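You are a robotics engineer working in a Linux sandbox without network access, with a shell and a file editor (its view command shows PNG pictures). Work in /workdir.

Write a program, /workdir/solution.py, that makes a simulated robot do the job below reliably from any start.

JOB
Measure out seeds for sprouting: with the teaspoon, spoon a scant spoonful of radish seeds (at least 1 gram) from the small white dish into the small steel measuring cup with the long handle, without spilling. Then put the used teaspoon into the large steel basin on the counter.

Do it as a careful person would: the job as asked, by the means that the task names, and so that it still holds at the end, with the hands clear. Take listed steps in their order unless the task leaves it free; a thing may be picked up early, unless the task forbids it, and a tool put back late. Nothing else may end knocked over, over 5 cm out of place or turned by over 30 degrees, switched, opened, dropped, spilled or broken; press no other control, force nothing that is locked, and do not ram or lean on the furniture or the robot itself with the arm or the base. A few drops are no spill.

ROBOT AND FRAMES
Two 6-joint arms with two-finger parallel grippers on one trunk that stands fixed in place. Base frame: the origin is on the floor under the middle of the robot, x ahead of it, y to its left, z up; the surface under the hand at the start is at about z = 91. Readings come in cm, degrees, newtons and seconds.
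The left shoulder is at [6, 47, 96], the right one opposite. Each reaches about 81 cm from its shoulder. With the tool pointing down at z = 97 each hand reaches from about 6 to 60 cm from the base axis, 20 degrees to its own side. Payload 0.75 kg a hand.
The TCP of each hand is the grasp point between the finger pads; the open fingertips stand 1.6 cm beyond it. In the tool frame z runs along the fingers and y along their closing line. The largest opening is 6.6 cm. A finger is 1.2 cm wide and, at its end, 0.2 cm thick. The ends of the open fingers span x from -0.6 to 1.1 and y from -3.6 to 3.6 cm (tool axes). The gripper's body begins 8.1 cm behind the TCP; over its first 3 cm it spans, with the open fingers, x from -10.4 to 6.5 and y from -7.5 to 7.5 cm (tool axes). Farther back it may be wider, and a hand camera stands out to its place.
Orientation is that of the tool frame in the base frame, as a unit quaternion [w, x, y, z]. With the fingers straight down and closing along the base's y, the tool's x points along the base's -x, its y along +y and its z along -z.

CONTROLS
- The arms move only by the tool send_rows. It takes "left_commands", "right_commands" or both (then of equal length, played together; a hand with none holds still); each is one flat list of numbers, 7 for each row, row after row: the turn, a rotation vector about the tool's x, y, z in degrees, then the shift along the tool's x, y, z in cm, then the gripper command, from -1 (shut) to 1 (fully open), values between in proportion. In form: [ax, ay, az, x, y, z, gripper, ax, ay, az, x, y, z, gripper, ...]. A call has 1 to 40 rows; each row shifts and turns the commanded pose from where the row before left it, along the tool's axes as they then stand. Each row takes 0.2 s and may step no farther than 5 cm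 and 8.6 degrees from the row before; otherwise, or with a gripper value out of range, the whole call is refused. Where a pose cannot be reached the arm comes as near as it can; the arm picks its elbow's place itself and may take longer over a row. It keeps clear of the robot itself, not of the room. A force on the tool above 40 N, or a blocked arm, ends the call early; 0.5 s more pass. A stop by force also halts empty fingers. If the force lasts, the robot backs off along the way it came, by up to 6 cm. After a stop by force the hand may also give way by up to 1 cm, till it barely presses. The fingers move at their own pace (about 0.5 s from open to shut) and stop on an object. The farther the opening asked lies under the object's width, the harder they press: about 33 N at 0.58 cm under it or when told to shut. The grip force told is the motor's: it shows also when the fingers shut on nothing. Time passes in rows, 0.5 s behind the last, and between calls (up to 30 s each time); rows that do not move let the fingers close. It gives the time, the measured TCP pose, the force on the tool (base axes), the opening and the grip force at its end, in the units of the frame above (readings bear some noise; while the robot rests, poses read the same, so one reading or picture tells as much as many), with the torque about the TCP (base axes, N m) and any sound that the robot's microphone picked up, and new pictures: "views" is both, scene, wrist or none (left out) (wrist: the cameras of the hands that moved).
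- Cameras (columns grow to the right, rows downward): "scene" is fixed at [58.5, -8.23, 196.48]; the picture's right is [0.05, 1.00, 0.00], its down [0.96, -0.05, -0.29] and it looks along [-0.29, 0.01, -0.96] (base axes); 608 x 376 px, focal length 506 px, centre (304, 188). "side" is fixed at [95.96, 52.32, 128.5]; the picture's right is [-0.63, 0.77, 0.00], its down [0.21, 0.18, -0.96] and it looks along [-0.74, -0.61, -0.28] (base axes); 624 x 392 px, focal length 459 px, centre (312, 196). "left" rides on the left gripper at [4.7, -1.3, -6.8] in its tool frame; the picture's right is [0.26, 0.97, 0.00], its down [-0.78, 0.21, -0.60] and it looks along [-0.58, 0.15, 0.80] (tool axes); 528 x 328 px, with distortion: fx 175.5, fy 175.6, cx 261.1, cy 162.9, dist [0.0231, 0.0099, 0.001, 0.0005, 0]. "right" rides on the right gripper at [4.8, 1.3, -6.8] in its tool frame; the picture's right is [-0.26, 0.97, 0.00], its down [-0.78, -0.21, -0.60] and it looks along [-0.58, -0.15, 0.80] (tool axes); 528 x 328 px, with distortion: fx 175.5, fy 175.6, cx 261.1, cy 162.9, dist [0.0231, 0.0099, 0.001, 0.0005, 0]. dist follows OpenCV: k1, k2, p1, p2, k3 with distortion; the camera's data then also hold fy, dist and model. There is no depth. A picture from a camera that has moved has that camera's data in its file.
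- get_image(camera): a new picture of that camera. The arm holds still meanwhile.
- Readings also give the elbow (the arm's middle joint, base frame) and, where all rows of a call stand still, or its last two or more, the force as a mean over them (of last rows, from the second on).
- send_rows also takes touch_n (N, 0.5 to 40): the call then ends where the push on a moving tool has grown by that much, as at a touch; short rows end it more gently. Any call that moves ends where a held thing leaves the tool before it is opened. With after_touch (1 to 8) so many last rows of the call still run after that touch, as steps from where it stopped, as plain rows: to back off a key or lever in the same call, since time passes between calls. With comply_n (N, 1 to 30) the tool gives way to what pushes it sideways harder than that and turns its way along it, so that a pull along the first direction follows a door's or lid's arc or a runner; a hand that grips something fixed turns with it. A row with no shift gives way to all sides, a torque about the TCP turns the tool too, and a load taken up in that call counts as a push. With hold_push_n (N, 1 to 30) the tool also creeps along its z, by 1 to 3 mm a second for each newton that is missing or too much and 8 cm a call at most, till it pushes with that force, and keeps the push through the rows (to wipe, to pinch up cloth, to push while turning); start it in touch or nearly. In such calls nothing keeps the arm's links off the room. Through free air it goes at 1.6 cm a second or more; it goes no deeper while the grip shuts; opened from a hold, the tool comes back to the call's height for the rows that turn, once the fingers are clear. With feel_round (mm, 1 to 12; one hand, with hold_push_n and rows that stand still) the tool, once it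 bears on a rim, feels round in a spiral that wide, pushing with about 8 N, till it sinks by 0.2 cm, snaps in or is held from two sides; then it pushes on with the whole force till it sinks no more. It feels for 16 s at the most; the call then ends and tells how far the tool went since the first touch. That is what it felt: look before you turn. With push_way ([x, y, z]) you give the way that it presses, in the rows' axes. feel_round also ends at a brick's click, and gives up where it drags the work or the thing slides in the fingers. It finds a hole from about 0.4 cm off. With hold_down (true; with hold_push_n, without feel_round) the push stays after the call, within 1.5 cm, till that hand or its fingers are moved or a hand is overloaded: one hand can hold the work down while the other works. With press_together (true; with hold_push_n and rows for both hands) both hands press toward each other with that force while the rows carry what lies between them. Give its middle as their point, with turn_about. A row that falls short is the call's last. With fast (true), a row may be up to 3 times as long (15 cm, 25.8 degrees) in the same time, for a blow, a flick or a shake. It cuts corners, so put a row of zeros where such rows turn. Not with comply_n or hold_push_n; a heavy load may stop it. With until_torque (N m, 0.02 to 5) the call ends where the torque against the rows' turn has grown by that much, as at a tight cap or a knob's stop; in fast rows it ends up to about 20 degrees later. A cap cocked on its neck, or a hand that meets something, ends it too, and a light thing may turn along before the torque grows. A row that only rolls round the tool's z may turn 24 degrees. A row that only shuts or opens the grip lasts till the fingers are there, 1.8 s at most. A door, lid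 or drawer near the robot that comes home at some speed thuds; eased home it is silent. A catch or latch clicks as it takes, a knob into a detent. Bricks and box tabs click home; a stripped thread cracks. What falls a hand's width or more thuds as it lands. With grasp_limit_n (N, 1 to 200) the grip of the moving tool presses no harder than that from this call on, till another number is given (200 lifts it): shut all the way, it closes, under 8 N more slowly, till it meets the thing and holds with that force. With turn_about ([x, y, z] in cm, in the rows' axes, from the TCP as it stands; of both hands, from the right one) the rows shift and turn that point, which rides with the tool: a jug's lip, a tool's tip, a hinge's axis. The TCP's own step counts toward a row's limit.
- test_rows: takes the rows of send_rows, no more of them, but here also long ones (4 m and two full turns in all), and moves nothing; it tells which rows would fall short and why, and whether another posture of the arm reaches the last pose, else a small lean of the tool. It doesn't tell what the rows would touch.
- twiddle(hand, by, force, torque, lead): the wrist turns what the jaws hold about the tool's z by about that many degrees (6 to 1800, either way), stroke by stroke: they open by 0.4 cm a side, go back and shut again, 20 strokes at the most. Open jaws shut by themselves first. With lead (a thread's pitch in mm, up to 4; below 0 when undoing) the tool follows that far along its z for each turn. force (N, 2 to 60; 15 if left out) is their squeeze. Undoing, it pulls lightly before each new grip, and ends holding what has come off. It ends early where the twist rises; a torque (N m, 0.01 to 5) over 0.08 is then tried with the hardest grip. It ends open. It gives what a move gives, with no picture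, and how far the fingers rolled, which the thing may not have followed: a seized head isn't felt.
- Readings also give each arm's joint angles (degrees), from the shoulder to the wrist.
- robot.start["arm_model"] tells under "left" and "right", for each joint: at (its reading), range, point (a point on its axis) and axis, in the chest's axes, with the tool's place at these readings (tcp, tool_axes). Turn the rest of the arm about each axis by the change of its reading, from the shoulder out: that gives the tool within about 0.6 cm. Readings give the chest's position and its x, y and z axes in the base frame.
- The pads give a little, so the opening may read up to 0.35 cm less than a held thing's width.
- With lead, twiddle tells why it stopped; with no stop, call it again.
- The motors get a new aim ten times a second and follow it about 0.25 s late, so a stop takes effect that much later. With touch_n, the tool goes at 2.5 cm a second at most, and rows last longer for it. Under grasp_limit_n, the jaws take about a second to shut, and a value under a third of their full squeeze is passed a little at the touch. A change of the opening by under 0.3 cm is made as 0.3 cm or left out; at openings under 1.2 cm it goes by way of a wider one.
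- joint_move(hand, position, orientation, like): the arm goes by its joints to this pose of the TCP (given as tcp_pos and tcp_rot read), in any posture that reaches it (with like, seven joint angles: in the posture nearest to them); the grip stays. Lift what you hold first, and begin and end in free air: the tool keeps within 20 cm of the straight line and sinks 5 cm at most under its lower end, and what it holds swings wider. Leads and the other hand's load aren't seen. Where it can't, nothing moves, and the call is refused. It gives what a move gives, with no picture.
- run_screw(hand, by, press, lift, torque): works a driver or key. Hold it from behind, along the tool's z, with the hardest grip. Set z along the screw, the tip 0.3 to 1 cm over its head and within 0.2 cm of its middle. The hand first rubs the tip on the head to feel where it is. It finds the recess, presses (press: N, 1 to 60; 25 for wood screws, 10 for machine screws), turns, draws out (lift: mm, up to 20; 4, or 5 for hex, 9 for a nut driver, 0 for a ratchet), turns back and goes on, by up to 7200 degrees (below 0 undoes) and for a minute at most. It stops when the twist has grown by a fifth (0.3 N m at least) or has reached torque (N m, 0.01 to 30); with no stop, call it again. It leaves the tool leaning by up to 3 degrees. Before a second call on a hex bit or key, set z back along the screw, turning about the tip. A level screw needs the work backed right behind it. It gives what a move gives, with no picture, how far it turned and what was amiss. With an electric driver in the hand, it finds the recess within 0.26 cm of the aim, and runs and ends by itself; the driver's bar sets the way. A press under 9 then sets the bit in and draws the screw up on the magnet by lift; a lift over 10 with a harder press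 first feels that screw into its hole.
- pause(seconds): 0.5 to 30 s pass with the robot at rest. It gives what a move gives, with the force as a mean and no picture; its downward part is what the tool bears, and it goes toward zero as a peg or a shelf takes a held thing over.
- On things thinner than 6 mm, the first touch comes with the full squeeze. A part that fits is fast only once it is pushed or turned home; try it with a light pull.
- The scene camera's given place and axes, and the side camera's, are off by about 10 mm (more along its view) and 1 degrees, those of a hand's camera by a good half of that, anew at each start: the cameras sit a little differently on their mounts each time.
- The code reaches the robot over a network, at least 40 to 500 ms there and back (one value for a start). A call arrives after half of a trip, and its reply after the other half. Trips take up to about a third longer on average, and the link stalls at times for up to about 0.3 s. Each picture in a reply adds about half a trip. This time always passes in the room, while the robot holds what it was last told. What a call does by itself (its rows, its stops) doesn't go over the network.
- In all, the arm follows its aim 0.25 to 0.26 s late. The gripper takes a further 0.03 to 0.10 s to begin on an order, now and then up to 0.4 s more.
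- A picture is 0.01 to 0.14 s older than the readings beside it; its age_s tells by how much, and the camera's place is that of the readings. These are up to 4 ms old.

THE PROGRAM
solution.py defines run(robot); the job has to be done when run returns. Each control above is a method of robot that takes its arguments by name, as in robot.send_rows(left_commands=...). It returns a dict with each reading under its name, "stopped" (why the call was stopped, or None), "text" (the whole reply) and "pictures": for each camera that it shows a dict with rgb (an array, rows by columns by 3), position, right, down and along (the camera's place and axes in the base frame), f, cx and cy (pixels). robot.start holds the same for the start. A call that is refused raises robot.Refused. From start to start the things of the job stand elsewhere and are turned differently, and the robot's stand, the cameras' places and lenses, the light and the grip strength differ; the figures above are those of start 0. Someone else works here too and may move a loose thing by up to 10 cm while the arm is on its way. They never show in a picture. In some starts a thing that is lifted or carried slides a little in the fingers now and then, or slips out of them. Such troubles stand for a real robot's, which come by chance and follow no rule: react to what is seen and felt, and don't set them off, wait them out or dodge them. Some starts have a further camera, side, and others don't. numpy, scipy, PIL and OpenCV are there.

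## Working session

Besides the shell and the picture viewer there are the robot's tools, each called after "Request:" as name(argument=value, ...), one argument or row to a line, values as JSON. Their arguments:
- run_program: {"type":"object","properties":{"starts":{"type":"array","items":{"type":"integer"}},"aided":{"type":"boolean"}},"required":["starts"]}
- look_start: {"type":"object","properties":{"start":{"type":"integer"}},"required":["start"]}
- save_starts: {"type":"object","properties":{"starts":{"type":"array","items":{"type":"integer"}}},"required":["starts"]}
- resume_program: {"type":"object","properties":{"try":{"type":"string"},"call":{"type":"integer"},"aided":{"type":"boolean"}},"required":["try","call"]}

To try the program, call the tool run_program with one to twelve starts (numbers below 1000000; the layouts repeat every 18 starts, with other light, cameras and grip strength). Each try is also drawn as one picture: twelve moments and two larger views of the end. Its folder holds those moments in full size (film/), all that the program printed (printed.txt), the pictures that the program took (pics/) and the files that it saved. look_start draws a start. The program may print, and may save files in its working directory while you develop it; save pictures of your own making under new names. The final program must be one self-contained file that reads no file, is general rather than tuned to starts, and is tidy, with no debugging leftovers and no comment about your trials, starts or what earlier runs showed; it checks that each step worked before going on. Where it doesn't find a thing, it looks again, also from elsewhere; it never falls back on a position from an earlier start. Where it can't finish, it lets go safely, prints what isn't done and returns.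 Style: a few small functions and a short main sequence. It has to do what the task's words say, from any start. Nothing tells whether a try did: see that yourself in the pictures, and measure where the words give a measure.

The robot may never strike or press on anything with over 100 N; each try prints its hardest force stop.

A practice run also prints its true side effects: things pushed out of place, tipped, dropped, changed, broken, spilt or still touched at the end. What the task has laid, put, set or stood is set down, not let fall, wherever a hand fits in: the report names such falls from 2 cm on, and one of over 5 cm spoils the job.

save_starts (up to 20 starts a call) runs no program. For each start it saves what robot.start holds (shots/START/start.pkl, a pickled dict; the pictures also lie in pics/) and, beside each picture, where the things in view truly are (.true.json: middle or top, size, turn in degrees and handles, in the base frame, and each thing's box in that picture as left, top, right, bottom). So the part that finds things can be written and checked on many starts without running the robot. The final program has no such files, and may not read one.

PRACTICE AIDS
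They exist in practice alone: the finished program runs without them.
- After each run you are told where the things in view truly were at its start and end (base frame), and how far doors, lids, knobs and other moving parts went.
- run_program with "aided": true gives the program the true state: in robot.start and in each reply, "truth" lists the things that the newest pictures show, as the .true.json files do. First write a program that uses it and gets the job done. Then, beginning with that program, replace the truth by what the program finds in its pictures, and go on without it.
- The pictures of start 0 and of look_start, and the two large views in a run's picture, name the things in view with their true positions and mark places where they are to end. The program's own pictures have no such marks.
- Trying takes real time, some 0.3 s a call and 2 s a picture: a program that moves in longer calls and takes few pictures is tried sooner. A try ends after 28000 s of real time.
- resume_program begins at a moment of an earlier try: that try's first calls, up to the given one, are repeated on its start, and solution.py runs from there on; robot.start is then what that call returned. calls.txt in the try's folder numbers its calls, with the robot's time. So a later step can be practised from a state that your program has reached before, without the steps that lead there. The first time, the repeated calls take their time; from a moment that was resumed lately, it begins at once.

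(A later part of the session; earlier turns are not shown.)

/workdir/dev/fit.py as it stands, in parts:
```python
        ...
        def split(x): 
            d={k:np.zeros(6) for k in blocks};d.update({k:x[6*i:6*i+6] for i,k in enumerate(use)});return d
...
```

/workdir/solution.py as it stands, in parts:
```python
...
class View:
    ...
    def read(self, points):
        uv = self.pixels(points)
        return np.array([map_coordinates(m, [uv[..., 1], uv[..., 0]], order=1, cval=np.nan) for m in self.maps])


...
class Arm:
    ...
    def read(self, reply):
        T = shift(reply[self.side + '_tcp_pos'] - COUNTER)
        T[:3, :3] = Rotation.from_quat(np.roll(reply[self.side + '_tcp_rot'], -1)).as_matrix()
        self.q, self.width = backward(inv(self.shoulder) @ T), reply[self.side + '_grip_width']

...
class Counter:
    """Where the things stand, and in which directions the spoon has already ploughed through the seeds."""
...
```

View /workdir/pics/cups.png

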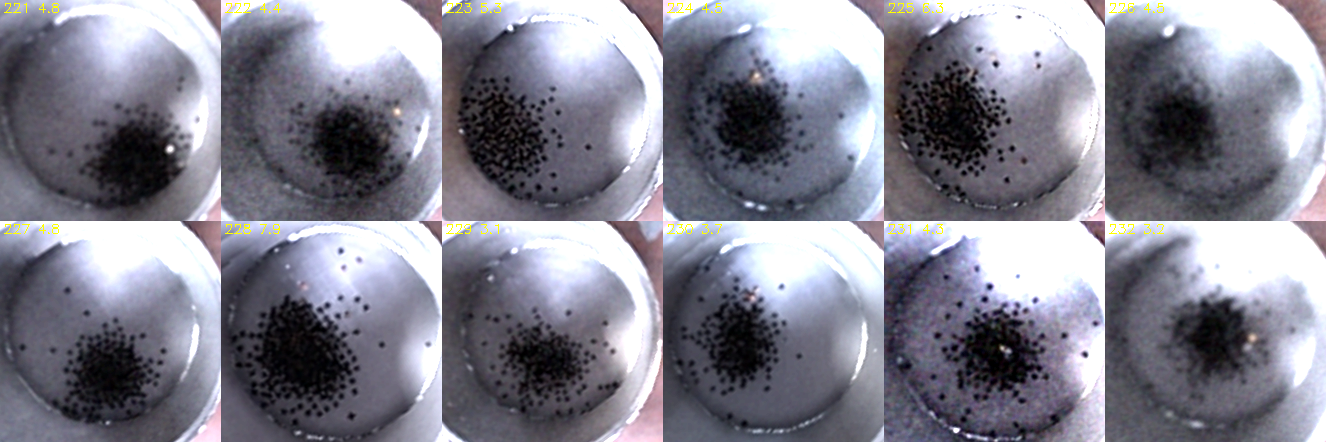

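View /workdir/runs/046_start231/film.png

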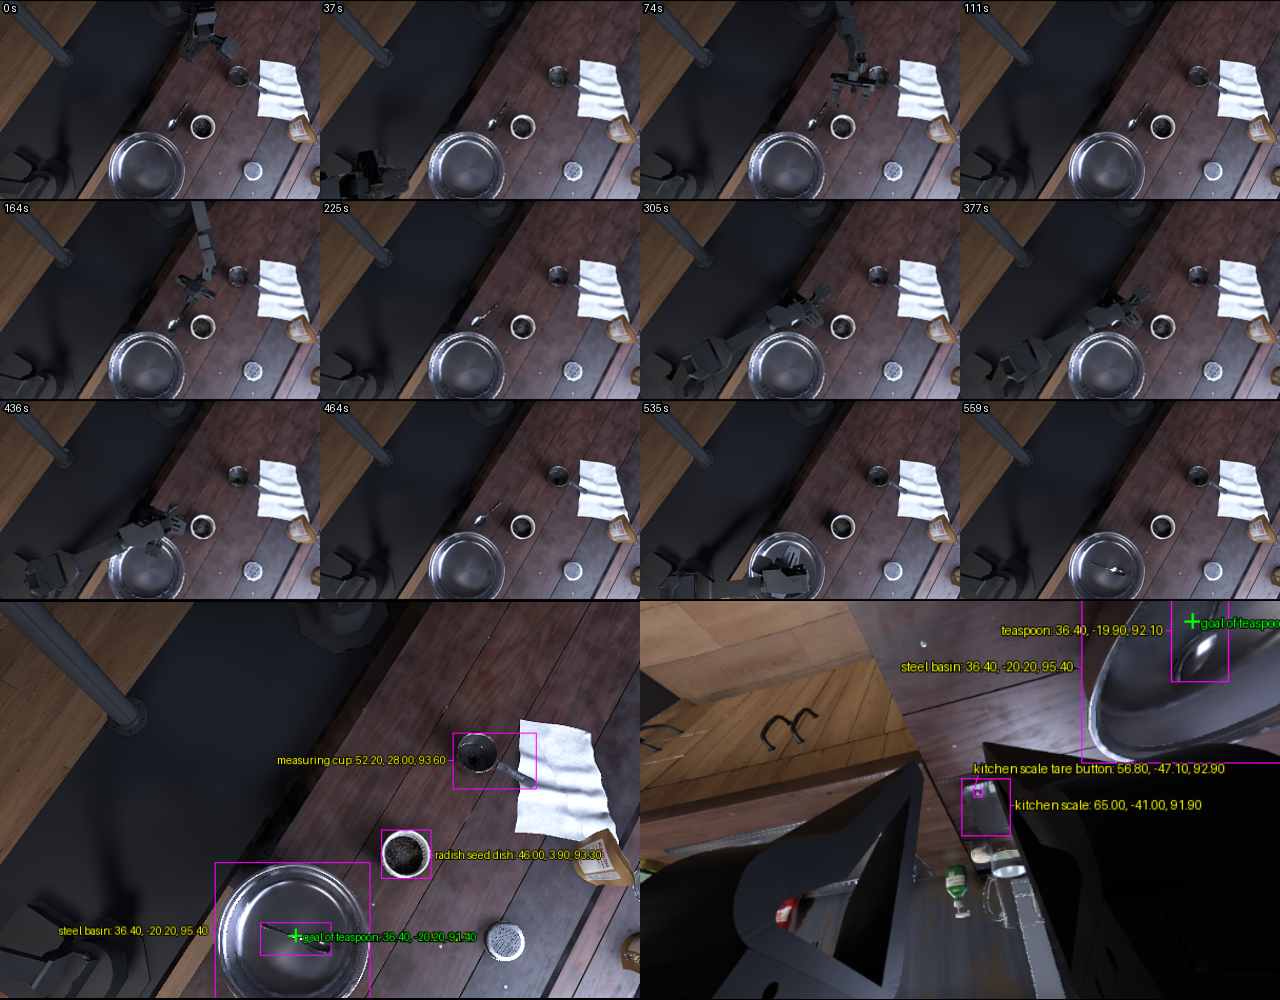

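```bash
cd /workdir && python3 - <<'E'
import ast,re,collections
s=open('solution.py').read();t=ast.parse(s)
w=collections.Counter(re.findall(r'\w+',s))
names={n.name for n in ast.walk(t) if isinstance(n,(ast.FunctionDef,ast.ClassDef))}|{n.id for n in ast.walk(t) if isinstance(n,ast.Name) and isinstance(n.ctx,ast.Store)}|{(a.asname or a.name) for n in ast.walk(t) if isinstance(n,(ast.Import,ast.ImportFrom)) for a in n.names}
print('used once:',[n for n in names if w[n]==1]);print('lines',s.count('\n'),'longest',max(map(len,s.split('\n'))))
E
grep -nE 'open\(|truth|pickle|imwrite|note\(|sleep|trial|start [0-9]' solution.py; grep -n '#' solution.py | grep -v -- '-----'; cmp solution.py runs/046_start232/solution.py && echo "identical to the tested file"
```

```text
used once: ['run']
lines 836 longest 120
21:# A look weighs the ways in which a thing stands out from the red wood: greyer, lighter, lighter or darker.
32:# Stations along the spoon's handle: x, half width, height.
276:# The elbow is kept bent: near full stretch the joints' friction reads as a force that stops the arm.
280:# How far off the joints' zeros, the camera's mount and the robot's stand are likely to be.
368:                # The handle tapers, so the opening tells how far it has slid between the fingers.
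473:# Distance, spin, outward tilt and sideways roll of the camera.
732:# The tip bears ever more on the dish's floor; the pitch is as flat as the near rim, under the handle, lets it be.
identical to the tested file
```

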